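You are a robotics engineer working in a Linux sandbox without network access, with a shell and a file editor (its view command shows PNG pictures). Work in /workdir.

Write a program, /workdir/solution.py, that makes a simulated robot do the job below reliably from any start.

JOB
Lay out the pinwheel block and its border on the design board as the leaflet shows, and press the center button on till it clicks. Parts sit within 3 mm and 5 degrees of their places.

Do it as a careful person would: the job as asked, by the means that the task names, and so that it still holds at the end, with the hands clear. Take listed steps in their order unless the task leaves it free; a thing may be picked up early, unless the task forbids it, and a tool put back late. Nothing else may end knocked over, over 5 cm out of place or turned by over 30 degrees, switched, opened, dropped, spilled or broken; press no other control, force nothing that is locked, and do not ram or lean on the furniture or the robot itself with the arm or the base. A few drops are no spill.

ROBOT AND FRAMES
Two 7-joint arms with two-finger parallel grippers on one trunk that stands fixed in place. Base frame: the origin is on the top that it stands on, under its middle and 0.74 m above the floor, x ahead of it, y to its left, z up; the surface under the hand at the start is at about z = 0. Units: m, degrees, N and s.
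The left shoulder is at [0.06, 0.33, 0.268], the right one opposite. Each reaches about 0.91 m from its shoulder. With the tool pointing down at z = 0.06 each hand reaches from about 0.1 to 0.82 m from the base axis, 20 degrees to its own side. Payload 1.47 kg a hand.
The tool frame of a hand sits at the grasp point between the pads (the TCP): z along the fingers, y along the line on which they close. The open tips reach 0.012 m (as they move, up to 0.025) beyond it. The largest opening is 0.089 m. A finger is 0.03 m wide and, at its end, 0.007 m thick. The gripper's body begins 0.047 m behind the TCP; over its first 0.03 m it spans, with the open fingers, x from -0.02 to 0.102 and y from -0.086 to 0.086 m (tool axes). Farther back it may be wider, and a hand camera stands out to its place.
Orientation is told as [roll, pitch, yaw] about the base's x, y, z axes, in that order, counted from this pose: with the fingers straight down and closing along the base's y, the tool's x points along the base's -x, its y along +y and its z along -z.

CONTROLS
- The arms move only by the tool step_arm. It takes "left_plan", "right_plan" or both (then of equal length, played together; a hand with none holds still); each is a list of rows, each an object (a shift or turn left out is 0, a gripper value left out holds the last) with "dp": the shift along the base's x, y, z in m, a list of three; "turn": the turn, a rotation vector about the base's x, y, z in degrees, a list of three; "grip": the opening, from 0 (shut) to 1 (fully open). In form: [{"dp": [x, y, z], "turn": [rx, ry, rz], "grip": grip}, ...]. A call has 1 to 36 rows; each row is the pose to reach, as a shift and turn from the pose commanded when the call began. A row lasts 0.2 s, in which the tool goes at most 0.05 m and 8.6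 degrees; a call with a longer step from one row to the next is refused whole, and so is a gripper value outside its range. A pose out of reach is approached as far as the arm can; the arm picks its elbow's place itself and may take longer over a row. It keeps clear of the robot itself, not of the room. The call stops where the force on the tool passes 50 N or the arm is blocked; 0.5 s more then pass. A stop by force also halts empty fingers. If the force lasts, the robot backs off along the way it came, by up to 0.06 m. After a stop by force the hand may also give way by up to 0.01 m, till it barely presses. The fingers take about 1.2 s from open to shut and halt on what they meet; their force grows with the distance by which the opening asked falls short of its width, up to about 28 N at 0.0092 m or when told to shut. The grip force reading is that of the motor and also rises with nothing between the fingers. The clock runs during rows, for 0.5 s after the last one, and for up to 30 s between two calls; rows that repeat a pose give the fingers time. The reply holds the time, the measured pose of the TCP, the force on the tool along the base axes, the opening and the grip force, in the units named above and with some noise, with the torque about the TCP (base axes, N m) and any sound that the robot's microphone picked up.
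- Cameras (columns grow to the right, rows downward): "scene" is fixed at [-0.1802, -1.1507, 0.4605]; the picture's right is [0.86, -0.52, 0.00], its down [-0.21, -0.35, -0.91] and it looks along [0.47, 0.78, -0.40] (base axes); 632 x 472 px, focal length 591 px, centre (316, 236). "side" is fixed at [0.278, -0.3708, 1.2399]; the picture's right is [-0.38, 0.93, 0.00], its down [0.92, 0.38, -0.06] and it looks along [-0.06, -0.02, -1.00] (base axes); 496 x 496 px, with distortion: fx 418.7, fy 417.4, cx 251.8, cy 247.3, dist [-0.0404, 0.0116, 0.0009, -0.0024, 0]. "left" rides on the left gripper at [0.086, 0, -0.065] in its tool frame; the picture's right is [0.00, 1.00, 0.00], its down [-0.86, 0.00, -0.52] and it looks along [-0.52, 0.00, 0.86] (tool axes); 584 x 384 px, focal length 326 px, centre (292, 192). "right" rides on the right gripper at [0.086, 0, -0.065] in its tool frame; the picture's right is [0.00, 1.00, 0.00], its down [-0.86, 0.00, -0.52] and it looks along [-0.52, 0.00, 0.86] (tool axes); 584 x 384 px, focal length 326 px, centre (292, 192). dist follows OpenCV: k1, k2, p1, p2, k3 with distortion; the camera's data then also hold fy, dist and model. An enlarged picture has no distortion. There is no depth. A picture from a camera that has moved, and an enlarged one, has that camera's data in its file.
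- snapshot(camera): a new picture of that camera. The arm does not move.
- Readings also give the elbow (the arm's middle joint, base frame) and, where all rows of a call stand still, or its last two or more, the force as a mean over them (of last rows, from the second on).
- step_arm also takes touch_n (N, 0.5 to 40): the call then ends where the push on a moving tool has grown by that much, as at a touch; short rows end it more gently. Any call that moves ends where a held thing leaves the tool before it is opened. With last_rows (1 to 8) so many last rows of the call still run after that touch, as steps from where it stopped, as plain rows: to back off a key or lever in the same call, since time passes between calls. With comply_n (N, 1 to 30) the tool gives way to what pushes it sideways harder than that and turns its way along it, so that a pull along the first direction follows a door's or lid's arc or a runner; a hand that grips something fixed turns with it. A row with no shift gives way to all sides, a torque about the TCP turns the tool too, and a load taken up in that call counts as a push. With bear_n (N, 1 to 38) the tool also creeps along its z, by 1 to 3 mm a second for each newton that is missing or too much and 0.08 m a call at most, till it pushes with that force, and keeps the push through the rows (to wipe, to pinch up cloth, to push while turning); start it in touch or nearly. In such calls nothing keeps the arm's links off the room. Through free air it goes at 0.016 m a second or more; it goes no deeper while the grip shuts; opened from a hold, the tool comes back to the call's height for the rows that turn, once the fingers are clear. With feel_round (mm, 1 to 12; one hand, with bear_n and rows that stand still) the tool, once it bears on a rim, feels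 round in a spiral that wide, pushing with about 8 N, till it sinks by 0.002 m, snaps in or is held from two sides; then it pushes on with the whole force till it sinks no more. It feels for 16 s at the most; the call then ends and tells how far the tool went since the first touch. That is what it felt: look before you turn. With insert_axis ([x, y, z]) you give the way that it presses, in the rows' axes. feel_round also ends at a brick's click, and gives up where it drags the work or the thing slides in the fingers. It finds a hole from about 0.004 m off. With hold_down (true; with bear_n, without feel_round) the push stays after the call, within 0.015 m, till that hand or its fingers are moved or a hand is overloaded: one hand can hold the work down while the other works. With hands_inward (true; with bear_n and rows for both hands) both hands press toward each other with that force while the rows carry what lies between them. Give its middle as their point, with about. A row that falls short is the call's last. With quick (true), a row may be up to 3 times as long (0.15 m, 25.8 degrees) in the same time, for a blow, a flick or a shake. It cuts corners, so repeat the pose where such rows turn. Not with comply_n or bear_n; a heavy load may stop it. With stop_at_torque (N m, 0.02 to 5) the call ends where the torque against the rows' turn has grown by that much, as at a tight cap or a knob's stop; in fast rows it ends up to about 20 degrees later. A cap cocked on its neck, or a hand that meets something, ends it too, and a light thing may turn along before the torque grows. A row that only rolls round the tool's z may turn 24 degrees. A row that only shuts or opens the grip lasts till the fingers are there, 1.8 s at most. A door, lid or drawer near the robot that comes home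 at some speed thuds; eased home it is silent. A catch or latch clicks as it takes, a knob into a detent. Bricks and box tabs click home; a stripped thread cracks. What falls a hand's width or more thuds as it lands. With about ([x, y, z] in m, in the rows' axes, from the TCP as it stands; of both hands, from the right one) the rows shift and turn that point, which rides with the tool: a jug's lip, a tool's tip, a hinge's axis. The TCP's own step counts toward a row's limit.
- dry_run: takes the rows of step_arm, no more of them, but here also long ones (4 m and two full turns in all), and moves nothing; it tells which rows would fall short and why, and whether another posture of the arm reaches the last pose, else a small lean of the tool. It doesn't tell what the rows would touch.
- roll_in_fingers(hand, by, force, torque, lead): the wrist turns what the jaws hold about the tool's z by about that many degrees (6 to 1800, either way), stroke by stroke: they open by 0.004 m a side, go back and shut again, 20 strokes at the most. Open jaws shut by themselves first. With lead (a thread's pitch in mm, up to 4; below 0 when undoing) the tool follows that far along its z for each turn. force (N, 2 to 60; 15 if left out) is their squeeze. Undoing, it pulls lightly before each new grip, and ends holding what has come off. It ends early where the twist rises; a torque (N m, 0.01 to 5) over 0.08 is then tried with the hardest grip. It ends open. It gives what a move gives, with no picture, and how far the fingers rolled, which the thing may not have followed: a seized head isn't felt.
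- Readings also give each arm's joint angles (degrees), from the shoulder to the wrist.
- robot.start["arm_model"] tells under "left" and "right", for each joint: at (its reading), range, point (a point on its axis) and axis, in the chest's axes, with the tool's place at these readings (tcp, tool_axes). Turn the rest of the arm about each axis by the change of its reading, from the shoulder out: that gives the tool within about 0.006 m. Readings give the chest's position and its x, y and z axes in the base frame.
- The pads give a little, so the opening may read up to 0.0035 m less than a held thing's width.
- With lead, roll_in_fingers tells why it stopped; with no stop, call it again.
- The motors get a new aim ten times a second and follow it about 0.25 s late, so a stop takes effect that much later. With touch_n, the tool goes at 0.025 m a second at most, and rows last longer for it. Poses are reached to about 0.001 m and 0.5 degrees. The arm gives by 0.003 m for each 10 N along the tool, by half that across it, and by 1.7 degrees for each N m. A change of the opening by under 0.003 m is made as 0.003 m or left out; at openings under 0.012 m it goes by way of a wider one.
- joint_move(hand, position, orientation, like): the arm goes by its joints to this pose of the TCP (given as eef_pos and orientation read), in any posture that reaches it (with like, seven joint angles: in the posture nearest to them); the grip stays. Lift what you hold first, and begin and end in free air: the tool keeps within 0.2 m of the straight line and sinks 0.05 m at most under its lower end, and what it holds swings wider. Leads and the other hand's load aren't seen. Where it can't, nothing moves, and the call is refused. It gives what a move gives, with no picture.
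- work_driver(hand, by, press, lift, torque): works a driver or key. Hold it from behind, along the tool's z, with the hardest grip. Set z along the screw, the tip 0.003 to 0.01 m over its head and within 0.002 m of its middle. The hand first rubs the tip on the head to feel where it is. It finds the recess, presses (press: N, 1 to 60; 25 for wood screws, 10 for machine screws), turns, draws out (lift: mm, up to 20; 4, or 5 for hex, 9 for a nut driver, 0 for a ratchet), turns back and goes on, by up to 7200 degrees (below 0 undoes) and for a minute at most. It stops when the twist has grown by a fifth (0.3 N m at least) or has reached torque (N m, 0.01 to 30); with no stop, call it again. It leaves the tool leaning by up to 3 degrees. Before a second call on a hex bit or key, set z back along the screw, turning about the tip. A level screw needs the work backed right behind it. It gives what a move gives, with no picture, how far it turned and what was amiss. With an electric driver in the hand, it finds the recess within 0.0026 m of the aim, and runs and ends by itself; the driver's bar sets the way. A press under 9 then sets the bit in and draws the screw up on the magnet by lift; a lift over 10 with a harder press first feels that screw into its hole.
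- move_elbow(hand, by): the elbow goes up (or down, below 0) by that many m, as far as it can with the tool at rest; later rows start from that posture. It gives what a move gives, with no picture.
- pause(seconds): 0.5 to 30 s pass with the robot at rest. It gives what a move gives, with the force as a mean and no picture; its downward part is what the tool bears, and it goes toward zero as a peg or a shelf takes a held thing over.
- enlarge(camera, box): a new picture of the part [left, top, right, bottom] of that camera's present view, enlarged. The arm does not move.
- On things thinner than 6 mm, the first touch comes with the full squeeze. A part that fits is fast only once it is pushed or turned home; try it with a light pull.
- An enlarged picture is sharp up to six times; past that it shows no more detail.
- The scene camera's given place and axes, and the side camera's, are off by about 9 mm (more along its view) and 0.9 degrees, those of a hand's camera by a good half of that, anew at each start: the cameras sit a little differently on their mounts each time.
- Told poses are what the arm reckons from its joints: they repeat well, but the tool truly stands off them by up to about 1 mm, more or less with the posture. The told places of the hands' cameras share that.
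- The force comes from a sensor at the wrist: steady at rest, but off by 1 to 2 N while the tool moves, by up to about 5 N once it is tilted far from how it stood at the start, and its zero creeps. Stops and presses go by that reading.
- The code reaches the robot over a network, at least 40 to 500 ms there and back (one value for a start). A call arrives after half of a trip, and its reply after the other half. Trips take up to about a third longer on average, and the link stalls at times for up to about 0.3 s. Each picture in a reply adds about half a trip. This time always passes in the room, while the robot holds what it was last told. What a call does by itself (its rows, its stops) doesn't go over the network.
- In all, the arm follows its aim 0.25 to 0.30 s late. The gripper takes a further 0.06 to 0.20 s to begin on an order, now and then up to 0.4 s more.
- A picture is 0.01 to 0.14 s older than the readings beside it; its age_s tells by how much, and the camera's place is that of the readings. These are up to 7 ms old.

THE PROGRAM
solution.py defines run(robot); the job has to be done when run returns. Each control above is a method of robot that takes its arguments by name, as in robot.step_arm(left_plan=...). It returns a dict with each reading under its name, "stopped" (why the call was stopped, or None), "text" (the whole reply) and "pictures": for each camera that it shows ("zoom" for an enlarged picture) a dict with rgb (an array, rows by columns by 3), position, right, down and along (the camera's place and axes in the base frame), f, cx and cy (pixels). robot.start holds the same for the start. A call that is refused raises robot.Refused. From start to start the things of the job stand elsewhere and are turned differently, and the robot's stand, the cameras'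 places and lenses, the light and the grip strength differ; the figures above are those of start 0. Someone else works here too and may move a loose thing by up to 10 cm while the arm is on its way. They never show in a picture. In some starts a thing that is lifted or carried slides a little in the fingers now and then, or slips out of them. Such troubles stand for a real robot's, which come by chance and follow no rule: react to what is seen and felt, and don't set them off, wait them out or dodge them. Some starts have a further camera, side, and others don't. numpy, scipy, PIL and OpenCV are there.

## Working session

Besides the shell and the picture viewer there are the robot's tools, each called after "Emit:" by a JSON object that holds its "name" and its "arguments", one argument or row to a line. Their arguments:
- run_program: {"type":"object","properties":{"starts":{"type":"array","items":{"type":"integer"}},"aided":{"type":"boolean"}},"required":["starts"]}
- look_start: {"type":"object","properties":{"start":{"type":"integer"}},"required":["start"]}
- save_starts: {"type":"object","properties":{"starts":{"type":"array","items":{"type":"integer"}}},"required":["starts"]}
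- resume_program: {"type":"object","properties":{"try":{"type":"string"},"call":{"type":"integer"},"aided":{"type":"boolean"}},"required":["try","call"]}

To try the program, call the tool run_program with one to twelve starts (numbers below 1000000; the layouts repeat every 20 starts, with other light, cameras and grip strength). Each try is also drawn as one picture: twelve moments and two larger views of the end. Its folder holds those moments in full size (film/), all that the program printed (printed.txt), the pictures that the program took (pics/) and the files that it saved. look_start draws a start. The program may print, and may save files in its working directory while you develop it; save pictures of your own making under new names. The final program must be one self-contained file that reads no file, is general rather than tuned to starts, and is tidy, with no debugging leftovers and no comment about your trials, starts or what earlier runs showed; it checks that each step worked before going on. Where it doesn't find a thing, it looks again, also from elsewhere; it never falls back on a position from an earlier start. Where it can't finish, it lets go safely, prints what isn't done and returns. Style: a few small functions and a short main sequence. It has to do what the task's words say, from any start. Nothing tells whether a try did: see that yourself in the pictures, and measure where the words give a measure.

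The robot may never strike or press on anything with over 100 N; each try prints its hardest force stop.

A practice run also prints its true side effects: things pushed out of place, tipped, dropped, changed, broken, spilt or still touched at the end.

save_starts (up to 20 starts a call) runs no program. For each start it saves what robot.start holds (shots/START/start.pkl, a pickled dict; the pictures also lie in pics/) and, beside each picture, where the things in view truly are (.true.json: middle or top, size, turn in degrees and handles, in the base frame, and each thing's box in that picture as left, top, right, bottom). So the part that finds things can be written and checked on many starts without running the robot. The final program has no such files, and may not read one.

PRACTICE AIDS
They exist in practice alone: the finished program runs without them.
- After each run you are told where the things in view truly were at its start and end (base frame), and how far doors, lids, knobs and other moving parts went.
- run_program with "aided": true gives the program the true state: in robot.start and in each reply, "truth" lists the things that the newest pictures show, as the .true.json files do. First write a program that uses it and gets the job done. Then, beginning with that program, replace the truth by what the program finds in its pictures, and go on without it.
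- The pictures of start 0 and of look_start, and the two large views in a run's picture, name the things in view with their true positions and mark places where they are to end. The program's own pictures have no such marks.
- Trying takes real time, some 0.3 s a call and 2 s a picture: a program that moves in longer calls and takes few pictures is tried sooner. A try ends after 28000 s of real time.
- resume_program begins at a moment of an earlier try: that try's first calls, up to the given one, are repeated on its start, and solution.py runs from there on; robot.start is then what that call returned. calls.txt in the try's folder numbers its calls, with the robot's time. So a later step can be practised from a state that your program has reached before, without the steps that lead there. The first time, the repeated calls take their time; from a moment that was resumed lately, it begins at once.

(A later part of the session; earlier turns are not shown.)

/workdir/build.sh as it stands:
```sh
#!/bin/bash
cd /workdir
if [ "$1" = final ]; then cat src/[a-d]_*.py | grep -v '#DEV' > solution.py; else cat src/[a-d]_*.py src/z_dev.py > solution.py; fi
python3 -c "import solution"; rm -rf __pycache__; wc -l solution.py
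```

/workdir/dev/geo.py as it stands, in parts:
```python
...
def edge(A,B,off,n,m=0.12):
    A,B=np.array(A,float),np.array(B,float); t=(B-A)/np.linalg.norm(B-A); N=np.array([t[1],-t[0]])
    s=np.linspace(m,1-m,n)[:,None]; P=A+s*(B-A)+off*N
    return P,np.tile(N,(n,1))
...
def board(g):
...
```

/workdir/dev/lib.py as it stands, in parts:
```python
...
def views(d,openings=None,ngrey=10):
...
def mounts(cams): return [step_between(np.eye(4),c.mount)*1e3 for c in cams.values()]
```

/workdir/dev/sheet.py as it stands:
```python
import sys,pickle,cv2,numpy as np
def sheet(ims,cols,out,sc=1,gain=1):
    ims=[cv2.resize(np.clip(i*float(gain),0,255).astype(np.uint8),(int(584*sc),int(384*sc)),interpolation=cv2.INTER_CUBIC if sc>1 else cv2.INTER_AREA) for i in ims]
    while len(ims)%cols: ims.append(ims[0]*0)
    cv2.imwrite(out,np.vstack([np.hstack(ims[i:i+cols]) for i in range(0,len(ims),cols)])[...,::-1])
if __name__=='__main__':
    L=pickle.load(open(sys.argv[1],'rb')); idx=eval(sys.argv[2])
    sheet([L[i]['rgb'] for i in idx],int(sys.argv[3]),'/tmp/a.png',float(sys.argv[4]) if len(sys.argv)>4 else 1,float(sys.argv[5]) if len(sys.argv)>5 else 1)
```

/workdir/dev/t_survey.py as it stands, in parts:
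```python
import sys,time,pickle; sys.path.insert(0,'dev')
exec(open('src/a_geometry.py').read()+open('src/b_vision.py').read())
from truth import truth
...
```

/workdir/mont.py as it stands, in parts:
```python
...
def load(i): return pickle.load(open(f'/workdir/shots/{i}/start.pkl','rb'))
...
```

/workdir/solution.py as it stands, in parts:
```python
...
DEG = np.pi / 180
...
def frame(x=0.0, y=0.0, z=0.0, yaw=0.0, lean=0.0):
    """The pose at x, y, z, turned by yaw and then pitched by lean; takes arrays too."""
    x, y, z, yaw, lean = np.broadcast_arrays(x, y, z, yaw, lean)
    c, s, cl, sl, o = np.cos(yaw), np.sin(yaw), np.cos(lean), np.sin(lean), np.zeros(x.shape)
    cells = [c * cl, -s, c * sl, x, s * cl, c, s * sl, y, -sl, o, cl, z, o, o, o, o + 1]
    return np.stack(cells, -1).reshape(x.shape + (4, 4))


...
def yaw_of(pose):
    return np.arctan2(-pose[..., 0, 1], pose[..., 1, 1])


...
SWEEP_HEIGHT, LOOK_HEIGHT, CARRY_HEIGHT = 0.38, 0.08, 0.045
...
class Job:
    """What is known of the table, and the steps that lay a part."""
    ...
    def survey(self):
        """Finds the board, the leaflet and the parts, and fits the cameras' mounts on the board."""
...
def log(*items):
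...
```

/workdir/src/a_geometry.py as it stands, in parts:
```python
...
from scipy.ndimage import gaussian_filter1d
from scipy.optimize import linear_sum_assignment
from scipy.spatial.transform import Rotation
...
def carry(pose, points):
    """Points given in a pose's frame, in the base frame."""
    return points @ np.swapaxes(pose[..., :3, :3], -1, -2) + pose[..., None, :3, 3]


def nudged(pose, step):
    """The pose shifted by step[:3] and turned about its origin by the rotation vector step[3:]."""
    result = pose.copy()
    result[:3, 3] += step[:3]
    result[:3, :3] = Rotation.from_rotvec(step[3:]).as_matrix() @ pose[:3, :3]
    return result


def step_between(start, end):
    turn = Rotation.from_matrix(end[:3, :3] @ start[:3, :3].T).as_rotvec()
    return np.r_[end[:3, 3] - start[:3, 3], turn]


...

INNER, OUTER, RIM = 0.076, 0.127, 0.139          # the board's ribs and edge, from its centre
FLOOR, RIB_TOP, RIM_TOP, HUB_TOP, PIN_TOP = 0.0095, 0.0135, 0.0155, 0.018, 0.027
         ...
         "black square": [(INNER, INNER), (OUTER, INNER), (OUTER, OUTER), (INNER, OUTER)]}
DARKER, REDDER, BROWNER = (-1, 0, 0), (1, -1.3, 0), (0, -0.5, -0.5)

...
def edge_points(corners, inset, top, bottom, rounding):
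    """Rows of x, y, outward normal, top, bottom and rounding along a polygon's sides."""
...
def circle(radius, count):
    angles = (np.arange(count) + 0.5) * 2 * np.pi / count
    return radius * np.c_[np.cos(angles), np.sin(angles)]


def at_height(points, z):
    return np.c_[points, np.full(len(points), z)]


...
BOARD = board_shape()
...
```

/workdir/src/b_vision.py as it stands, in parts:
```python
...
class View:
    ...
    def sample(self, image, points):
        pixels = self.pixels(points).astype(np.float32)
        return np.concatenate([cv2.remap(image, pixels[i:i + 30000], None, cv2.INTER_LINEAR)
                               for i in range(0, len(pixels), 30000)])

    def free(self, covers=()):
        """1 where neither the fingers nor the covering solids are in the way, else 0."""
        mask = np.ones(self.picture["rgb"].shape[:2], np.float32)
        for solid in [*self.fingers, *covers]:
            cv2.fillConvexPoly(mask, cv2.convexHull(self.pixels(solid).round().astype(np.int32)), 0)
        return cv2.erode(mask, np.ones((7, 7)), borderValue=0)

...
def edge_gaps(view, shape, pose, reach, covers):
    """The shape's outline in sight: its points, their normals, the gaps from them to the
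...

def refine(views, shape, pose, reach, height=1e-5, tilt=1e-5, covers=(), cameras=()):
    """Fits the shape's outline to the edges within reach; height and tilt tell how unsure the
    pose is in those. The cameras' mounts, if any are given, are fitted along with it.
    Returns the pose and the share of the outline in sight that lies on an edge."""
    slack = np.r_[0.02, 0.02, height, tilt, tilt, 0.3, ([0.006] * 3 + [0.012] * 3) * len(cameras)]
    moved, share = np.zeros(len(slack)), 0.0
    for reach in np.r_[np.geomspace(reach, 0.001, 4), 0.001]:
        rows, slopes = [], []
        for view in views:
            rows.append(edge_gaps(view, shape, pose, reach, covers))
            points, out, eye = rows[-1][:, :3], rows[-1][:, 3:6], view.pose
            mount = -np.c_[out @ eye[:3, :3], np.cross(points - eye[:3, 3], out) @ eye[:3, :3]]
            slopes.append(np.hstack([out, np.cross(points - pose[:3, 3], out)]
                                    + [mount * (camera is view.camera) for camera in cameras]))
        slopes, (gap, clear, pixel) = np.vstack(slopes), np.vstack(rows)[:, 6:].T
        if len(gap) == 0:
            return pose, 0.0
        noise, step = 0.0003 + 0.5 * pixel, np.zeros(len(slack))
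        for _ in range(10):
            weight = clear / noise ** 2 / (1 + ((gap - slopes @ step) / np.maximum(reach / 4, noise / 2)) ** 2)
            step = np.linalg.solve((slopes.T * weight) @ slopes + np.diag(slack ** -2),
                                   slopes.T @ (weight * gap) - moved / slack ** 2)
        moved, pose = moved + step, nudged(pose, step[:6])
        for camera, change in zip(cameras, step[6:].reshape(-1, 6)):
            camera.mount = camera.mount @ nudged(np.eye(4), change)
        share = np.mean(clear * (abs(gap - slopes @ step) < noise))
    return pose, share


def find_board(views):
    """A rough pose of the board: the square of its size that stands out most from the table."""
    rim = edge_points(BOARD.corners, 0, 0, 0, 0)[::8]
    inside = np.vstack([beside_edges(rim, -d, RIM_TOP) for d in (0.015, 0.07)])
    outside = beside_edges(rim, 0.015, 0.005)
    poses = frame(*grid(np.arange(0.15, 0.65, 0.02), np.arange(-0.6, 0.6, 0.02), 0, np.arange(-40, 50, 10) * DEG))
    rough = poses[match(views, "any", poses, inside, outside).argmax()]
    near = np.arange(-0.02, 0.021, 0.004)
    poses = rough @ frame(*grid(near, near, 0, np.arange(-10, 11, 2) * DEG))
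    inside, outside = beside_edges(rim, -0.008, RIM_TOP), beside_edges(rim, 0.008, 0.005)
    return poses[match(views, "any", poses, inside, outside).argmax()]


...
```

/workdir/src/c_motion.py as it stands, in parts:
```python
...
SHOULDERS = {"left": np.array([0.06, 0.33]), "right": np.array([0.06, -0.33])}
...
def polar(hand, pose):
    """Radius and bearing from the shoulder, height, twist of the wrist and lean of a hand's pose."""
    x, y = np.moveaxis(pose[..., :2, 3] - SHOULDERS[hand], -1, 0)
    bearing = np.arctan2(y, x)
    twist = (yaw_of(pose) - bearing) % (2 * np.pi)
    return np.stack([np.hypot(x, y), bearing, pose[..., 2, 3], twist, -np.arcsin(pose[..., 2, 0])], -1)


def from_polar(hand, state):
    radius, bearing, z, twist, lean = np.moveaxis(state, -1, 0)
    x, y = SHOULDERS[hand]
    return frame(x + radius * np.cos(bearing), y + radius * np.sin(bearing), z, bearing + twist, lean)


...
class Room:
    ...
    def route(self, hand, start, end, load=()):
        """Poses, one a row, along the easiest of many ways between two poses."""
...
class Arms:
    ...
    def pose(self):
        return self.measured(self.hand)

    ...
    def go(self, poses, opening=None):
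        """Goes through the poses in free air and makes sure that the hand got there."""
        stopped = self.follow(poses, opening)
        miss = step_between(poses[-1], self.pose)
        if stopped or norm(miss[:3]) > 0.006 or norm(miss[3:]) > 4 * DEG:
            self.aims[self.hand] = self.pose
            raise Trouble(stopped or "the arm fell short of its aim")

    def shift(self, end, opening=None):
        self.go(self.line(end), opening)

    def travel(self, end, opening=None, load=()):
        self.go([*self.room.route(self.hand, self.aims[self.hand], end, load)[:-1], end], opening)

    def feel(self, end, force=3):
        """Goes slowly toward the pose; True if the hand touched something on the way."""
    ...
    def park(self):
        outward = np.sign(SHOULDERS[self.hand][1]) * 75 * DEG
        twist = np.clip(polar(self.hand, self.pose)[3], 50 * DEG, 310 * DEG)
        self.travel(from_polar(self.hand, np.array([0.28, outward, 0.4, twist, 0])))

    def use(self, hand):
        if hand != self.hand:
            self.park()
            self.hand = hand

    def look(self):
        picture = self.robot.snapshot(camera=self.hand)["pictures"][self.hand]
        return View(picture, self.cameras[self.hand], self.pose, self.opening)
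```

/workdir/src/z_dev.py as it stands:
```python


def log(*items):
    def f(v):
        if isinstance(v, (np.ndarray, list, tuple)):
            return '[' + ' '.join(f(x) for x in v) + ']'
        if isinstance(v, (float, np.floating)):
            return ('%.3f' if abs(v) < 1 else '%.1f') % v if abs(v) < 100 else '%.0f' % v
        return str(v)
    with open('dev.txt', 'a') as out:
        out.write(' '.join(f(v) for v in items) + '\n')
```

View /tmp/a.png

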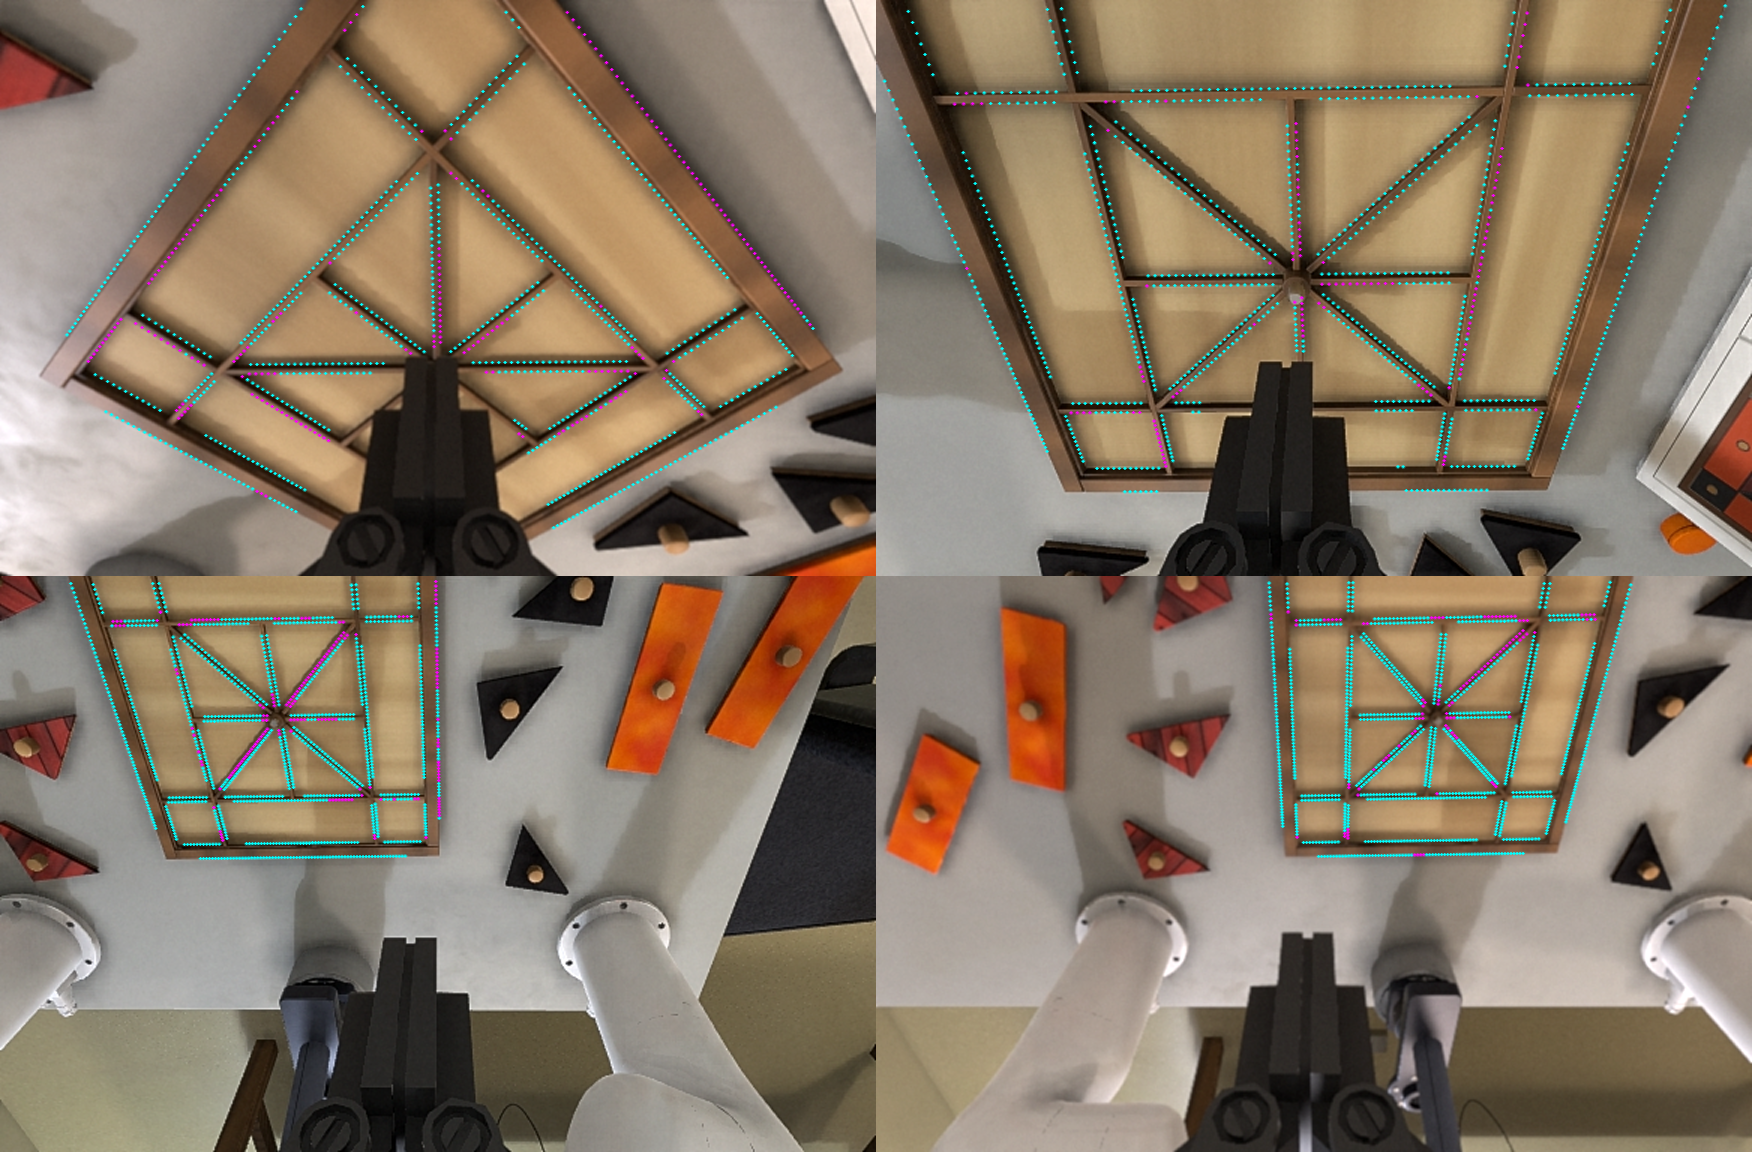

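```bash
cd /workdir && python3 - <<'EOF'
s=open('src/c_motion.py').read()
s=s.replace('''        picture = self.robot.snapshot(camera=self.hand)["pictures"][self.hand]
''','''        picture = self.robot.snapshot(camera=self.hand)["pictures"][self.hand]
        open('open.txt', 'a').write('%.4f\\n' % self.opening)  #DEV
''')
s=s.replace('''        self.go([*self.room.route(self.hand, self.aims[self.hand], end, load)[:-1], end], opening)
''','''        self.go([*self.room.route(self.hand, self.aims[self.hand], end, load)[:-1], end], opening)
        log('  J', self.hand, polar(self.hand, self.pose) / (1, DEG, 1, DEG, DEG), [int(j) for j in self.reply[self.hand + '_joint angles']], self.reply[self.hand + '_elbow'])  #DEV
''')
open('src/c_motion.py','w').write(s)
EOF
./build.sh; cat >> solution.py <<'EOF'

def run(robot):
    job = Job(robot)
    for hand in SHOULDERS:
        job.arms.hand = hand
        job.arms.shift(frame(*job.arms.pose[:2, 3], SWEEP_HEIGHT, yaw_of(job.arms.pose)))
    job.arms.hand = "left"
    job.arms.use("right")
    job.survey()
    for hand in ('right', 'left'):
        job.arms.use(hand)
        for k, tw in enumerate((45, 100, 150, 200, 250, 310)):
            spot = job.board[:2, 3] + 0.05 * np.array([np.cos(k * 2.1), np.sin(k * 2.1)])
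            q = polar(hand, frame(*spot, 0.08)); q[3] = tw * DEG; q[0] = np.clip(q[0], 0.26, 0.66)
            job.arms.travel(from_polar(hand, q)); job.arms.look()
    job.arms.park()
EOF
```

```text
832 solution.py
```

Emit:
{"name": "run_program", "arguments": {
  "starts": [1,3,7,12],
  "aided": true
}}

```text
start 1: the program ran to its end; ended at 151 s after 69 calls; force stops 0; side effects: none; picture: runs/010_start1/film.png
truly, at the start (base frame, m): design board middle [0.316, 0.012, 0.014], turned -89.0 degrees; red triangle patch middle [0.183, 0.27, 0.012], turned -172.0 degrees; red triangle patch middle [0.307, 0.242, 0.012], turned -124.0 degrees; red triangle patch middle [0.43, 0.228, 0.012], turned -70.0 degrees; red triangle patch middle [0.438, 0.249, 0.012], turned 86.0 degrees; black triangle patch middle [0.318, -0.203, 0.012], turned -79.0 degrees; black triangle patch middle [0.17, -0.24, 0.012], turned -10.0 degrees; black triangle patch middle [0.453, -0.207, 0.012], turned -107.0 degrees; black triangle patch middle [0.428, -0.225, 0.012], turned 85.0 degrees; orange border strip middle [0.323, 0.364, 0.012], turned -105.0 degrees; orange border strip middle [0.225, 0.497, 0.012], turned 54.0 degrees; orange border strip middle [0.343, -0.317, 0.012], turned -96.0 degrees; orange border strip middle [0.369, -0.412, 0.012], turned 74.0 degrees; black corner square middle [0.501, 0.366, 0.012], turned -105.0 degrees; black corner square middle [0.476, 0.487, 0.012], turned 60.0 degrees; black corner square middle [0.593, -0.309, 0.012], turned -119.0 degrees
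truly, at the end (base frame, m): design board middle [0.316, 0.012, 0.014], turned -89.0 degrees; red triangle patch middle [0.183, 0.27, 0.012], turned -172.0 degrees; red triangle patch middle [0.307, 0.242, 0.012], turned -124.0 degrees; red triangle patch middle [0.43, 0.228, 0.012], turned -70.0 degrees; red triangle patch middle [0.438, 0.249, 0.012], turned 86.0 degrees; black triangle patch middle [0.318, -0.203, 0.012], turned -79.0 degrees; black triangle patch middle [0.17, -0.24, 0.012], turned -10.0 degrees; black triangle patch middle [0.453, -0.207, 0.012], turned -107.0 degrees; black triangle patch middle [0.428, -0.225, 0.012], turned 85.0 degrees; orange border strip middle [0.323, 0.364, 0.012], turned -105.0 degrees; orange border strip middle [0.225, 0.497, 0.012], turned 54.0 degrees; orange border strip middle [0.343, -0.317, 0.012], turned -96.0 degrees; orange border strip middle [0.369, -0.412, 0.012], turned 74.0 degrees; black corner square middle [0.501, 0.366, 0.012], turned -105.0 degrees; black corner square middle [0.476, 0.487, 0.012], turned 60.0 degrees; black corner square middle [0.593, -0.309, 0.012], turned -119.0 degrees

start 3: the program ran to its end; ended at 148 s after 68 calls; force stops 0; side effects: none; picture: runs/010_start3/film.png
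truly, at the start (base frame, m): design board middle [0.339, -0.075, 0.014], turned -87.0 degrees; red triangle patch middle [0.155, 0.171, 0.012], turned 17.0 degrees; red triangle patch middle [0.272, 0.187, 0.012], turned 57.0 degrees; red triangle patch middle [0.412, 0.144, 0.012], turned -74.0 degrees; red triangle patch middle [0.428, 0.178, 0.012], turned 100.0 degrees; black triangle patch middle [0.272, -0.279, 0.012], turned -90.0 degrees; black triangle patch middle [0.062, -0.178, 0.012], turned -169.0 degrees; black triangle patch middle [0.46, -0.295, 0.012], turned -85.0 degrees; black triangle patch middle [0.406, -0.314, 0.012], turned 81.0 degrees; orange border strip middle [0.201, 0.354, 0.012], turned -76.0 degrees; orange border strip middle [0.543, 0.386, 0.012], turned -160.0 degrees; orange border strip middle [0.275, -0.406, 0.012], turned -90.0 degrees; orange border strip middle [0.159, -0.496, 0.012], turned 79.0 degrees; black corner square middle [0.376, 0.273, 0.012], turned -4.0 degrees; black corner square middle [0.369, 0.419, 0.012], turned 155.0 degrees; black corner square middle [0.382, -0.507, 0.012], turned 110.0 degrees
truly, at the end (base frame, m): design board middle [0.339, -0.075, 0.014], turned -87.0 degrees; red triangle patch middle [0.155, 0.171, 0.012], turned 17.0 degrees; red triangle patch middle [0.272, 0.187, 0.012], turned 57.0 degrees; red triangle patch middle [0.412, 0.144, 0.012], turned -74.0 degrees; red triangle patch middle [0.428, 0.178, 0.012], turned 100.0 degrees; black triangle patch middle [0.272, -0.279, 0.012], turned -90.0 degrees; black triangle patch middle [0.062, -0.178, 0.012], turned -169.0 degrees; black triangle patch middle [0.46, -0.295, 0.012], turned -85.0 degrees; black triangle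 patch middle [0.406, -0.314, 0.012], turned 81.0 degrees; orange border strip middle [0.201, 0.354, 0.012], turned -76.0 degrees; orange border strip middle [0.543, 0.386, 0.012], turned -160.0 degrees; orange border strip middle [0.275, -0.406, 0.012], turned -90.0 degrees; orange border strip middle [0.159, -0.496, 0.012], turned 79.0 degrees; black corner square middle [0.376, 0.273, 0.012], turned -4.0 degrees; black corner square middle [0.369, 0.419, 0.012], turned 155.0 degrees; black corner square middle [0.382, -0.507, 0.012], turned 110.0 degrees

start 7: the program ran to its end; ended at 151 s after 67 calls; force stops 0; side effects: none; picture: runs/010_start7/film.png
truly, at the start (base frame, m): design board middle [0.275, -0.022, 0.014], turned -86.0 degrees; red triangle patch middle [0.207, 0.201, 0.012], turned -88.0 degrees; red triangle patch middle [0.271, 0.198, 0.012], turned 89.0 degrees; red triangle patch middle [0.378, 0.216, 0.012], turned 54.0 degrees; red triangle patch middle [0.332, 0.479, 0.012], turned -160.0 degrees; black triangle patch middle [0.267, -0.257, 0.012], turned -99.0 degrees; black triangle patch middle [0.061, -0.153, 0.012], turned 74.0 degrees; black triangle patch middle [0.455, -0.269, 0.012], turned 86.0 degrees; black triangle patch middle [0.361, -0.272, 0.012], turned 86.0 degrees; orange border strip middle [0.227, 0.309, 0.012], turned -98.0 degrees; orange border strip middle [0.262, 0.39, 0.012], turned -91.0 degrees; orange border strip middle [0.251, -0.382, 0.012], turned -96.0 degrees; orange border strip middle [0.26, -0.46, 0.012], turned -89.0 degrees; black corner square middle [0.403, 0.324, 0.012], turned 142.0 degrees; black corner square middle [0.582, 0.333, 0.012], turned 110.0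 degrees; black corner square middle [0.382, -0.381, 0.012], turned -70.0 degrees
truly, at the end (base frame, m): design board middle [0.275, -0.022, 0.014], turned -86.0 degrees; red triangle patch middle [0.207, 0.201, 0.012], turned -88.0 degrees; red triangle patch middle [0.271, 0.198, 0.012], turned 89.0 degrees; red triangle patch middle [0.378, 0.216, 0.012], turned 54.0 degrees; red triangle patch middle [0.332, 0.479, 0.012], turned -160.0 degrees; black triangle patch middle [0.267, -0.257, 0.012], turned -99.0 degrees; black triangle patch middle [0.061, -0.153, 0.012], turned 74.0 degrees; black triangle patch middle [0.455, -0.269, 0.012], turned 86.0 degrees; black triangle patch middle [0.361, -0.272, 0.012], turned 86.0 degrees; orange border strip middle [0.227, 0.309, 0.012], turned -98.0 degrees; orange border strip middle [0.262, 0.39, 0.012], turned -91.0 degrees; orange border strip middle [0.251, -0.382, 0.012], turned -96.0 degrees; orange border strip middle [0.26, -0.46, 0.012], turned -89.0 degrees; black corner square middle [0.403, 0.324, 0.012], turned 142.0 degrees; black corner square middle [0.582, 0.333, 0.012], turned 110.0 degrees; black corner square middle [0.382, -0.381, 0.012], turned -70.0 degrees

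start 12: the program ran to its end; ended at 175 s after 68 calls; force stops 0; side effects: none; picture: runs/010_start12/film.png
truly, at the start (base frame, m): design board middle [0.332, 0.034, 0.014], turned -92.0 degrees; red triangle patch middle [0.271, 0.236, 0.012], turned -101.0 degrees; red triangle patch middle [0.329, 0.245, 0.012], turned 98.0 degrees; red triangle patch middle [0.441, 0.246, 0.012], turned 56.0 degrees; red triangle patch middle [0.178, 0.503, 0.012], turned 158.0 degrees; black triangle patch middle [0.322, -0.215, 0.012], turned -89.0 degrees; black triangle patch middle [0.203, -0.213, 0.012], turned -20.0 degrees; black triangle patch middle [0.46, -0.204, 0.012], turned -107.0 degrees; black triangle patch middle [0.46, -0.235, 0.012], turned 83.0 degrees; orange border strip middle [0.287, 0.4, 0.012], turned -93.0 degrees; orange border strip middle [0.553, 0.464, 0.012], turned 174.0 degrees; orange border strip middle [0.294, -0.328, 0.012], turned -95.0 degrees; orange border strip middle [0.31, -0.41, 0.012], turned -89.0 degrees; black corner square middle [0.419, 0.393, 0.012], turned -70.0 degrees; black corner square middle [0.393, 0.558, 0.012], turned -178.0 degrees; black corner square middle [0.568, -0.338, 0.012], turned -61.0 degrees
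truly, at the end (base frame, m): design board middle [0.332, 0.034, 0.014], turned -92.0 degrees; red triangle patch middle [0.271, 0.236, 0.012], turned -101.0 degrees; red triangle patch middle [0.329, 0.245, 0.012], turned 98.0 degrees; red triangle patch middle [0.441, 0.246, 0.012], turned 56.0 degrees; red triangle patch middle [0.178, 0.503, 0.012], turned 158.0 degrees; black triangle patch middle [0.322, -0.215, 0.012], turned -89.0 degrees; black triangle patch middle [0.203, -0.213, 0.012], turned -20.0 degrees; black triangle patch middle [0.46, -0.204, 0.012], turned -107.0 degrees; black triangle patch middle [0.46, -0.235, 0.012], turned 83.0 degrees; orange border strip middle [0.287, 0.4, 0.012], turned -93.0 degrees; orange border strip middle [0.553, 0.464, 0.012], turned 174.0 degrees; orange border strip middle [0.294, -0.328, 0.012], turned -95.0 degrees; orange border strip middle [0.31, -0.41, 0.012], turned -89.0 degrees; black corner square middle [0.419, 0.393, 0.012], turned -70.0 degrees; black corner square middle [0.393, 0.558, 0.012], turned -178.0 degrees; black corner square middle [0.568, -0.338, 0.012], turned -61.0 degrees
```

```bash
cd /workdir && grep "J right" runs/010_start1/dev.txt; grep "J left" runs/010_start1/dev.txt | head -12;  grep -h survey runs/010_*/dev.txt
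```

```text
  J right [0.372 -36.3 0.380 216 0.000] [-35 -19 0 111 0 88 -36] [0.021 -0.303 0.562]
  J right [0.332 -15.7 0.380 286 -0.200] [-15 -27 0 117 0 89 -105] [-0.025 -0.308 0.553]
  J right [0.407 38.1 0.380 232 0.100] [-6 -17 36 105 10 88 -61] [0.018 -0.294 0.561]
  J right [0.349 36.9 0.380 143 -0.100] [-8 -30 32 114 15 91 20] [-0.043 -0.286 0.544]
  J right [0.446 47.8 0.380 302 0.100] [24 -5 21 97 2 87 -124] [0.069 -0.305 0.565]
  J right [0.280 -75.1 0.400 302 0.100] [-29 -42 -25 119 -17 99 -100] [-0.093 -0.268 0.516]
  J right [0.375 46.8 0.169 43.1 0.300] [-35 -53 70 137 50 75 96] [-0.094 -0.160 0.458]
  J right [0.444 54.8 0.130 216 -0.000] [-52 -10 106 130 13 47 -45] [0.060 -0.247 0.554]
  J right [0.460 48.2 0.080 45.0 0.300] [-58 -46 100 125 55 59 97] [-0.009 -0.117 0.465]
  J right [0.450 59.0 0.080 100 -0.400] [-49 -33 105 129 44 50 47] [-0.015 -0.165 0.504]
  J right [0.378 52.3 0.079 150 0.100] [-31 -18 86 145 29 39 7] [0.013 -0.239 0.548]
  J right [0.461 48.4 0.080 200 0.000] [-74 -21 122 128 27 43 -40] [0.068 -0.189 0.530]
  J right [0.450 59.2 0.081 250 -0.000] [-73 -14 132 132 16 39 -81] [0.067 -0.218 0.544]
  J right [0.379 52.2 0.080 310 -0.200] [-81 2 133 146 -3 34 -127] [0.095 -0.303 0.562]
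  J right [0.280 -75.0 0.400 310 -0.000] [-158 69 144 114 -40 122 -72] [-0.169 -0.454 0.412]
  J left [0.279 75.0 0.400 50.0 0.100] [-25 -44 -27 119 -19 100 -104] [-0.106 0.279 0.510]
  J left [0.372 36.2 0.380 144 -0.300] [-26 -19 -7 111 -2 88 -33] [0.013 0.314 0.562]
  J left [0.332 15.7 0.380 74.2 -0.100] [0 -27 -11 117 -5 89 -100] [-0.032 0.341 0.551]
  J left [0.407 -38.1 0.380 128 -0.000] [12 -14 22 105 5 87 -56] [0.032 0.316 0.564]
  J left [0.349 -36.8 0.380 217 0.200] [-2 -28 28 114 13 90 23] [-0.038 0.301 0.548]
  J left [0.446 -47.7 0.380 57.9 0.100] [30 -5 15 97 1 87 -123] [0.072 0.306 0.564]
  J left [0.410 -53.8 0.170 98.9 0.000] [31 -7 22 135 3 52 -84] [0.057 0.309 0.565]
  J left [0.406 -48.3 0.130 273 -0.100] [-5 -6 53 138 7 45 87] [0.064 0.288 0.563]
  J left [0.280 75.1 0.400 273 -0.100] [-59 -36 -9 120 -5 95 100] [-0.016 0.219 0.534]
  J left [0.441 -46.0 0.080 44.8 0.100] [29 8 16 133 -4 38 -132] [0.135 0.270 0.550]
  J left [0.358 -49.6 0.080 99.8 -0.000] [35 -5 14 150 2 34 -82] [0.069 0.307 0.565]
  J left [0.428 -57.2 0.081 150 -0.200] [38 6 18 136 -3 37 -27] [0.115 0.265 0.553]
survey [0.316 0.013] -0.514 0.786 [0.525 0.076] 0.617 17 0.823
survey [0.333 0.033] -2.1 0.836 [0.544 0.117] 0.637 17 0.956
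survey [0.338 -0.075] 2.5 0.751 [0.521 0.021] 0.599 17 0.895
survey [0.277 -0.021] 3.7 0.729 [0.464 0.044] 0.614 16 0.958
```

```bash
cd /workdir && sed -i 's/^FLOOR, RIB_TOP, RIM_TOP, HUB_TOP, PIN_TOP = .*/FLOOR, RIB_TOP, RIM_TOP, HUB_TOP, PIN_TOP = 0.009, 0.013, 0.015, 0.018, 0.027/' src/a_geometry.py && cat > /tmp/t.py <<'EOF'
exec(open('/workdir/dev/lib.py').read())
D=[]
for s in (1,3,7,12):
    cams,V=views(f'runs/010_start{s}'); C=list(cams.values())
    b=find_board(V[:10])
    for r in (0.012,0.004): b,q=refine(V[:10],BOARD,b,r,cameras=C)
    P=[]
    for v in V[14:]:
        p=b
        for r in (0.006,0.003): p,q=refine([v],BOARD,p,r,0.01,0.05)
        P.append(p)
    D.append((cams,V[14:],b,P))
pickle.dump([(b,P,[c.mount for c in cams.values()]) for cams,V,b,P in D],open('/tmp/D.pkl','wb'))
E=BOARD.edges; m=abs(E[:,:2]).max(1); axis=abs(E[:,2:4]).max(1)>0.99
cls=np.where(m>0.135,2,np.where((m>0.124)&axis&((E[:,:2]*E[:,2:4]).sum(1)<-0.12),1,0))
for name,con in (('GB',(0,-.5,-.5)),('G',(0,-1,0)),('B',(0,0,-1)),('R-G',(1.5,-2.0,0)),('R-B',(0.7,0,-1.4))):
    sh=BOARD._replace(contrast=con); rot=[]; res={}; zs=[]; Q=[]
    for cams,V,b,P in D:
        for h in cams:
            R=[];Z=[]
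            for v,p in zip(V,P):
                if v.name!=h: continue
                p,q=refine([v],sh,p,0.002,0.01,0.05); Q.append(q)
                true=b@inv(p)@v.pose; R.append(step_between(np.eye(4),inv(v.told)@true)[3:]*1e3); Z.append((true[2,3]-v.told[2,3])*1e3)
                for c in range(3):
                    r=edge_gaps(v,sh._replace(edges=E[cls==c]),p,0.001,())
                    for near in (0,1):
                        k=((r[:,5]<0)==near)&(r[:,7]>0.9); res.setdefault((c,near),[]).extend(r[k,6]*1e3)
            rot.append(np.array(R)-np.mean(R,0)); zs+=list(np.array(Z)-np.mean(Z))
    print(name,'rot sd',np.vstack(rot).std(0),'z sd',np.std(zs).round(2),'fit',np.mean(Q).round(2),{k:(len(x),round(float(np.median(x)),2),round(float(np.median(abs(np.array(x)-np.median(x)))),2)) for k,x in res.items() if x})
EOF
python3 /tmp/t.py
```

```text
GB rot sd [3.22 3.84 1.95] z sd 0.5 fit 0.84 {(0, 0): (11957, 0.05, 0.13), (0, 1): (13043, 0.02, 0.09), (1, 0): (195, 0.04, 0.06), (1, 1): (4617, 0.18, 0.1), (2, 0): (4143, 0.07, 0.08)}
G rot sd [3.24 3.82 1.92] z sd 0.5 fit 0.83 {(0, 0): (12070, 0.06, 0.13), (0, 1): (13127, 0.03, 0.09), (1, 0): (195, 0.04, 0.06), (1, 1): (4637, 0.18, 0.1), (2, 0): (3951, 0.08, 0.08)}
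B rot sd [3.2  3.86 1.96] z sd 0.51 fit 0.84 {(0, 0): (11863, 0.04, 0.13), (0, 1): (12951, 0.02, 0.09), (1, 0): (196, 0.04, 0.06), (1, 1): (4600, 0.17, 0.1), (2, 0): (4233, 0.06, 0.08)}
R-G rot sd [1.58 1.34 1.12] z sd 0.23 fit 0.93 {(0, 0): (13250, 0.03, 0.11), (0, 1): (13290, -0.01, 0.09), (1, 0): (194, 0.02, 0.08), (1, 1): (4509, 0.17, 0.09), (2, 0): (4420, 0.03, 0.07)}
R-B rot sd [2.96 2.89 1.74] z sd 0.43 fit 0.85 {(0, 0): (11780, 0.02, 0.13), (0, 1): (12524, -0.01, 0.1), (1, 0): (196, -0.0, 0.08), (1, 1): (4488, 0.15, 0.1), (2, 0): (4415, 0.03, 0.07)}
```

```bash
cd /workdir && cat > /tmp/t.py <<'EOF'
exec(open('/workdir/dev/lib.py').read())
D=[]
for s,(b,P,M) in zip((1,3,7,12),pickle.load(open('/tmp/D.pkl','rb'))):
    cams,V=views(f'runs/010_start{s}')
    for c,m in zip(cams.values(),M): c.mount=m
    D.append((cams,V[14:],b,P))
def mk(a=0.076,b=0.127,rim=0.139,hw=0.0015,fl=0.009,rt=0.013,mt=0.015):
    cells=[[(0,0),(a,0),(a,a)],[(0,0),(a,a),(0,a)],[(a,-a),(b,-a),(b,a),(a,a)],[(a,a),(b,a),(b,b),(a,b)]]
    e=[edge_points(circle(rim*2**.5,4),0,mt,0,0.0005)]
    for t in frame(yaw=np.arange(4)*90*DEG):
        for c in cells: e.append(edge_points(np.array(c[::-1])@t[:2,:2].T,-hw,rt,fl,0.0003))
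    return np.vstack(e)
for con,g in (((1.5,-1.8,0),{}),((1.5,-1.9,0),{}),((1.5,-2.1,0),{}),((1.5,-2.3,0),{}),((1.5,-1.6,-0.5),{}),((1,0,-1.8),{}),((1,0,-2.1),{}),((1.5,-2,0),dict(hw=0.0016)),((1.5,-2,0),dict(a=0.0762,hw=0.0016)),((1.5,-2,0),dict(rt=0.0135)),((1.5,-2,0),dict(rt=0.0125)),((1.5,-2,0),dict(b=0.1267,rim=0.1387))):
    E=mk(**g); m=abs(E[:,:2]).max(1); axis=abs(E[:,2:4]).max(1)>0.99
    cls=np.where(m>0.135,2,np.where((m>0.124)&axis&((E[:,:2]*E[:,2:4]).sum(1)<-0.12),1,0))
    sh=BOARD._replace(contrast=con,edges=E); rot=[]; res={}; zs=[]; Q=[]
    for cams,V,b,P in D:
        for h in cams:
            R=[];Z=[]
            for v,p in zip(V,P):
                if v.name!=h: continue
                p,q=refine([v],sh,p,0.002,0.01,0.05); Q.append(q)
                true=b@inv(p)@v.pose; R.append(step_between(np.eye(4),inv(v.told)@true)[3:]*1e3); Z.append((true[2,3]-v.told[2,3])*1e3)
                for c in range(3):
                    r=edge_gaps(v,sh._replace(edges=E[cls==c]),p,0.001,())
                    for near in (0,1):
                        k=((r[:,5]<0)==near)&(r[:,7]>0.9); res.setdefault((c,near),[]).extend(r[k,6]*1e3)
            rot.append(np.array(R)-np.mean(R,0)); zs+=list(np.array(Z)-np.mean(Z))
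    print(con,g,'rot sd',np.vstack(rot).std(0),'z sd',np.std(zs).round(2),'fit',np.mean(Q).round(2),[(round(float(np.median(x)),2),round(float(np.median(abs(np.array(x)-np.median(x)))),2)) for k,x in res.items() if x])
EOF
python3 /tmp/t.py
```

```text
(1.5, -1.8, 0) {} rot sd [1.4  1.16 1.12] z sd 0.2 fit 0.94 [(0.0, 0.11), (-0.03, 0.1), (-0.0, 0.09), (0.16, 0.09), (0.01, 0.07)]
(1.5, -1.9, 0) {} rot sd [1.46 1.27 1.13] z sd 0.21 fit 0.94 [(0.02, 0.11), (-0.02, 0.09), (0.02, 0.09), (0.17, 0.09), (0.02, 0.07)]
(1.5, -2.1, 0) {} rot sd [2.88 2.97 1.22] z sd 0.33 fit 0.92 [(0.03, 0.12), (-0.0, 0.09), (0.04, 0.07), (0.17, 0.1), (0.04, 0.07)]
(1.5, -2.3, 0) {} rot sd [2.85 2.73 1.64] z sd 0.37 fit 0.91 [(0.04, 0.12), (0.01, 0.09), (0.05, 0.06), (0.18, 0.1), (0.05, 0.07)]
(1.5, -1.6, -0.5) {} rot sd [1.61 1.33 1.13] z sd 0.24 fit 0.92 [(0.02, 0.12), (-0.01, 0.09), (0.01, 0.08), (0.16, 0.09), (0.03, 0.07)]
(1, 0, -1.8) {} rot sd [2.66 2.75 1.65] z sd 0.3 fit 0.88 [(0.01, 0.13), (-0.01, 0.1), (-0.01, 0.09), (0.15, 0.1), (0.03, 0.07)]
(1, 0, -2.1) {} rot sd [3.1  3.23 1.87] z sd 0.47 fit 0.88 [(0.03, 0.14), (-0.0, 0.1), (-0.0, 0.08), (0.15, 0.1), (0.03, 0.07)]
(1.5, -2, 0) {'hw': 0.0016} rot sd [1.51 1.29 1.12] z sd 0.21 fit 0.93 [(-0.05, 0.11), (-0.08, 0.1), (-0.04, 0.06), (0.11, 0.09), (0.02, 0.07)]
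(1.5, -2, 0) {'a': 0.0762, 'hw': 0.0016} rot sd [1.36 1.08 1.14] z sd 0.18 fit 0.94 [(-0.08, 0.1), (-0.06, 0.1), (-0.17, 0.08), (0.04, 0.07), (0.07, 0.09)]
(1.5, -2, 0) {'rt': 0.0135} rot sd [1.58 1.08 1.16] z sd 0.22 fit 0.93 [(-0.1, 0.11), (-0.1, 0.1), (0.01, 0.08), (0.1, 0.07), (0.07, 0.09)]
(1.5, -2, 0) {'rt': 0.0125} rot sd [2.22 2.14 1.17] z sd 0.32 fit 0.91 [(0.16, 0.16), (0.05, 0.1), (0.01, 0.06), (0.19, 0.11), (0.01, 0.08)]
(1.5, -2, 0) {'b': 0.1267, 'rim': 0.1387} rot sd [1.37 1.05 1.12] z sd 0.18 fit 0.93 [(0.01, 0.1), (0.01, 0.09), (-0.13, 0.09), (0.08, 0.07), (0.07, 0.09)]
```

```bash
cd /workdir && python3 - <<'EOF'
s=open('src/a_geometry.py').read()
s=s.replace("INNER, OUTER, RIM = 0.076, 0.127, 0.139   ","INNER, OUTER, RIM = 0.0762, 0.127, 0.139  ")
s=s.replace("(0, -0.5, -0.5)","(1.5, -1.8, 0)").replace("import linear_sum_assignment","import least_squares, linear_sum_assignment")
open('src/a_geometry.py','w').write(s)
s=open('src/b_vision.py').read()
i=s.index("def refine("); j=s.index("def find_board(")
s=s[:i]+'''def refine(views, shape, pose, reach, height=1e-5, tilt=1e-5, covers=()):
    """Fits the shape's outline to the edges within reach; height and tilt tell how unsure the pose
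    is in those. Returns the pose and the share of the outline in sight that lies on an edge."""
    slack, moved = np.array([0.02, 0.02, height, tilt, tilt, 0.3]), np.zeros(6)
    for reach in np.r_[np.geomspace(reach, 0.001, 4), 0.001]:
        rows = np.vstack([edge_gaps(view, shape, pose, reach, covers) for view in views])
        if len(rows) == 0:
            return pose, 0.0
        points, out, (gap, clear, pixel) = rows[:, :3], rows[:, 3:6], rows[:, 6:].T
        slopes = np.c_[out, np.cross(points - pose[:3, 3], out)]
        noise, step = 0.0003 + 0.5 * pixel, np.zeros(6)
        for _ in range(10):
            weight = clear / noise ** 2 / (1 + ((gap - slopes @ step) / np.maximum(reach / 4, noise / 2)) ** 2)
            step = np.linalg.solve((slopes.T * weight) @ slopes + np.diag(slack ** -2),
                                   slopes.T @ (weight * gap) - moved / slack ** 2)
        moved, pose = moved + step, nudged(pose, step)
    return pose, np.mean(clear * (abs(gap - slopes @ step) < noise))


def calibrate(views, board):
    """Fits the cameras' mounts to where the views show the board; returns the board's pose,
    or None if a camera does not show it."""
    cameras, sights = list({view.camera: None for view in views}), []
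    for view in views:
        if view.sample(view.free(), carry(board, at_height(circle(0.1, 16), 0))[:, None]).mean() > 0.4:
            rough = refine([view], BOARD, board, 0.012, 0.002, 0.005)[0]
            pose, fit = refine([view], BOARD, rough, 0.004, 0.01, 0.03)
            log('  cal', view.hand[:3, 3], step_between(board, pose) * 1e3, fit)  #DEV
            if fit > 0.6:
                sights.append((view, inv(view.pose) @ pose))
    if len({view.camera for view, _ in sights}) < len(cameras):
        return None

    def errors(values):
        for camera, step in zip(cameras, values[3:].reshape(-1, 6)):
            camera.mount = nudged(np.eye(4), step)
        board = frame(*values[:2], 0, values[2])
        misses = [step_between(board, view.pose @ seen) / (view.pose[2, 3] / 0.2) for view, seen in sights]
        return np.r_[(misses / np.array([1, 1, 0.3, 2, 2, 2]) * 1000).ravel(), values[3:] / 0.008]

    best = least_squares(errors, np.r_[board[:2, 3], yaw_of(board), np.zeros(6 * len(cameras))],
                         loss="soft_l1", x_scale=0.001).x
    errors(best)
    return frame(*best[:2], 0, best[2])


'''+s[j:]
open('src/b_vision.py','w').write(s)
EOF
cat > /tmp/t.py <<'EOF'
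exec(open('/workdir/dev/lib.py').read())
for s in (1,3,7,12):
    cams,V=views(f'runs/010_start{s}')
    b=find_board(V[:10])
    log=(lambda *a: print(*[np.round(x,2) if not isinstance(x,str) else x for x in a])) if s==7 else (lambda *a:0)
    for sub in (V[:10],V[:14],V):
        t=time.time(); b=calibrate(sub,b); print(s,b[:2,3]*1e3,round(yaw_of(b)/DEG,2),*mounts(cams),round(time.time()-t,1)); log=lambda *a:0
        if len(sub)>10:
            print('    z',np.array([refine([v],BOARD,refine([v],BOARD,b,0.003)[0],0.002,0.01,0.03)[0][2,3] for v in V[14:]])*1e3)
EOF
python3 /tmp/t.py
```

```text
1 [315.55  12.76] 0.67 [ 2.15 -1.82 -3.46 -5.06 -2.92  2.64] [ 6.82 -2.69 -0.39 -5.99 -3.16 -0.72] 0.5
1 [315.54  12.62] 0.6 [ 2.14 -1.54 -3.48 -3.9  -4.4   3.38] [ 7.42 -1.85  0.14 -2.37 -4.21 -0.75] 0.8
    z [ 0.15 -0.03 -0.45 -0.08  0.15  0.11 -0.16 -0.4  -0.09 -0.22 -0.01 -0.13]
1 [315.33  12.59] 0.8 [ 2.04 -1.01 -3.4  -3.01 -3.09  0.57] [ 6.93 -1.85  0.03 -1.36 -2.63 -3.97] 1.9
    z [ 0.14  0.   -0.39 -0.07  0.11  0.08  0.01 -0.24  0.01 -0.14  0.11  0.03]
3 [338.16 -75.13] 2.76 [-0.16  0.51  2.69 -4.46 10.84  1.42] [-1.35 -3.69  1.5   1.96 -5.48  2.28] 0.5
3 [338.   -74.96] 2.69 [-0.17  0.31  3.03 -4.82 10.59  1.61] [-1.31 -3.09  1.56  2.78 -6.04  3.73] 0.8
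    z [-0.11 -0.23 -0.23  0.12  0.03 -0.05 -0.21 -0.16 -0.31  0.04 -0.06 -0.25]
3 [337.92 -74.71] 2.67 [ 0.09  0.41  2.89 -4.74 10.57  1.52] [-1.2  -3.09  1.37  3.76 -6.63  3.96] 1.7
    z [-0.04 -0.12 -0.11  0.19  0.06 -0.01 -0.04  0.01 -0.15  0.2   0.1  -0.09]
  cal [ 0.38 -0.08  0.38] [ -3.64  -1.82 -10.94   3.11  -5.95 -14.38] 0.97
  cal [ 0.34 -0.12  0.38] [ -3.01   1.89 -11.81  -4.11  -1.57 -13.09] 0.96
  cal [0.36 0.   0.38] [  0.09  -2.72 -10.17   4.22  -4.64 -13.72] 0.96
  cal [0.38 0.08 0.38] [ 0.59  3.31 -1.6  -6.13 -0.13 -1.95] 0.81
  cal [0.34 0.12 0.38] [-8.71 -0.54 -3.02 -5.98  1.04 -3.74] 0.86
  cal [0.36 0.   0.38] [ 3.9  -3.62 -2.61 -1.02  5.95 -1.84] 0.81
7 [275.92 -21.58] 3.66 [ 3.07 -5.24 -5.89 -4.09 -2.95  1.82] [  3.49   3.24 -10.23  -1.7   -0.2   -8.91] 0.5
7 [275.41 -21.71] 3.69 [ 4.11 -4.57 -6.06 -2.35 -5.15  0.21] [  3.5    4.3  -10.19   0.5    0.76  -8.84] 0.9
    z [-0.43 -0.18 -0.27 -0.35 -0.18 -0.07 -0.39 -0.23 -0.38 -0.58 -0.26 -0.55]
7 [275.11 -21.63] 3.63 [ 4.09 -3.76 -6.15 -0.39 -5.4   1.24] [  3.45   4.53 -10.35   1.11   0.56  -7.87] 2.0
    z [-0.21  0.06 -0.05 -0.17 -0.01  0.13  0.01  0.08 -0.17 -0.35  0.1  -0.15]
12 [332.21  33.38] -2.09 [-1.5  -2.82 10.96 -2.72 -6.74  0.24] [ -4.07  -0.08 -13.6    7.77   1.74  -1.29] 0.4
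12 [331.98  33.59] -2.07 [-1.92 -2.13 11.43 -1.02 -5.9   0.72] [ -4.12   0.44 -13.27   9.79   1.73  -1.11] 0.8
    z [ 0.06  0.17 -0.07  0.19  0.18 -0.01 -0.41 -0.44 -0.37 -0.38 -0.17 -0.17]
12 [331.89  33.75] -1.99 [-2.09 -1.96 11.16 -0.51 -5.61 -0.17] [ -4.44   0.33 -13.31  10.29   2.46  -1.93] 1.7
    z [ 0.01  0.13 -0.12  0.1   0.09 -0.08 -0.1  -0.15 -0.11 -0.13  0.1   0.14]
```

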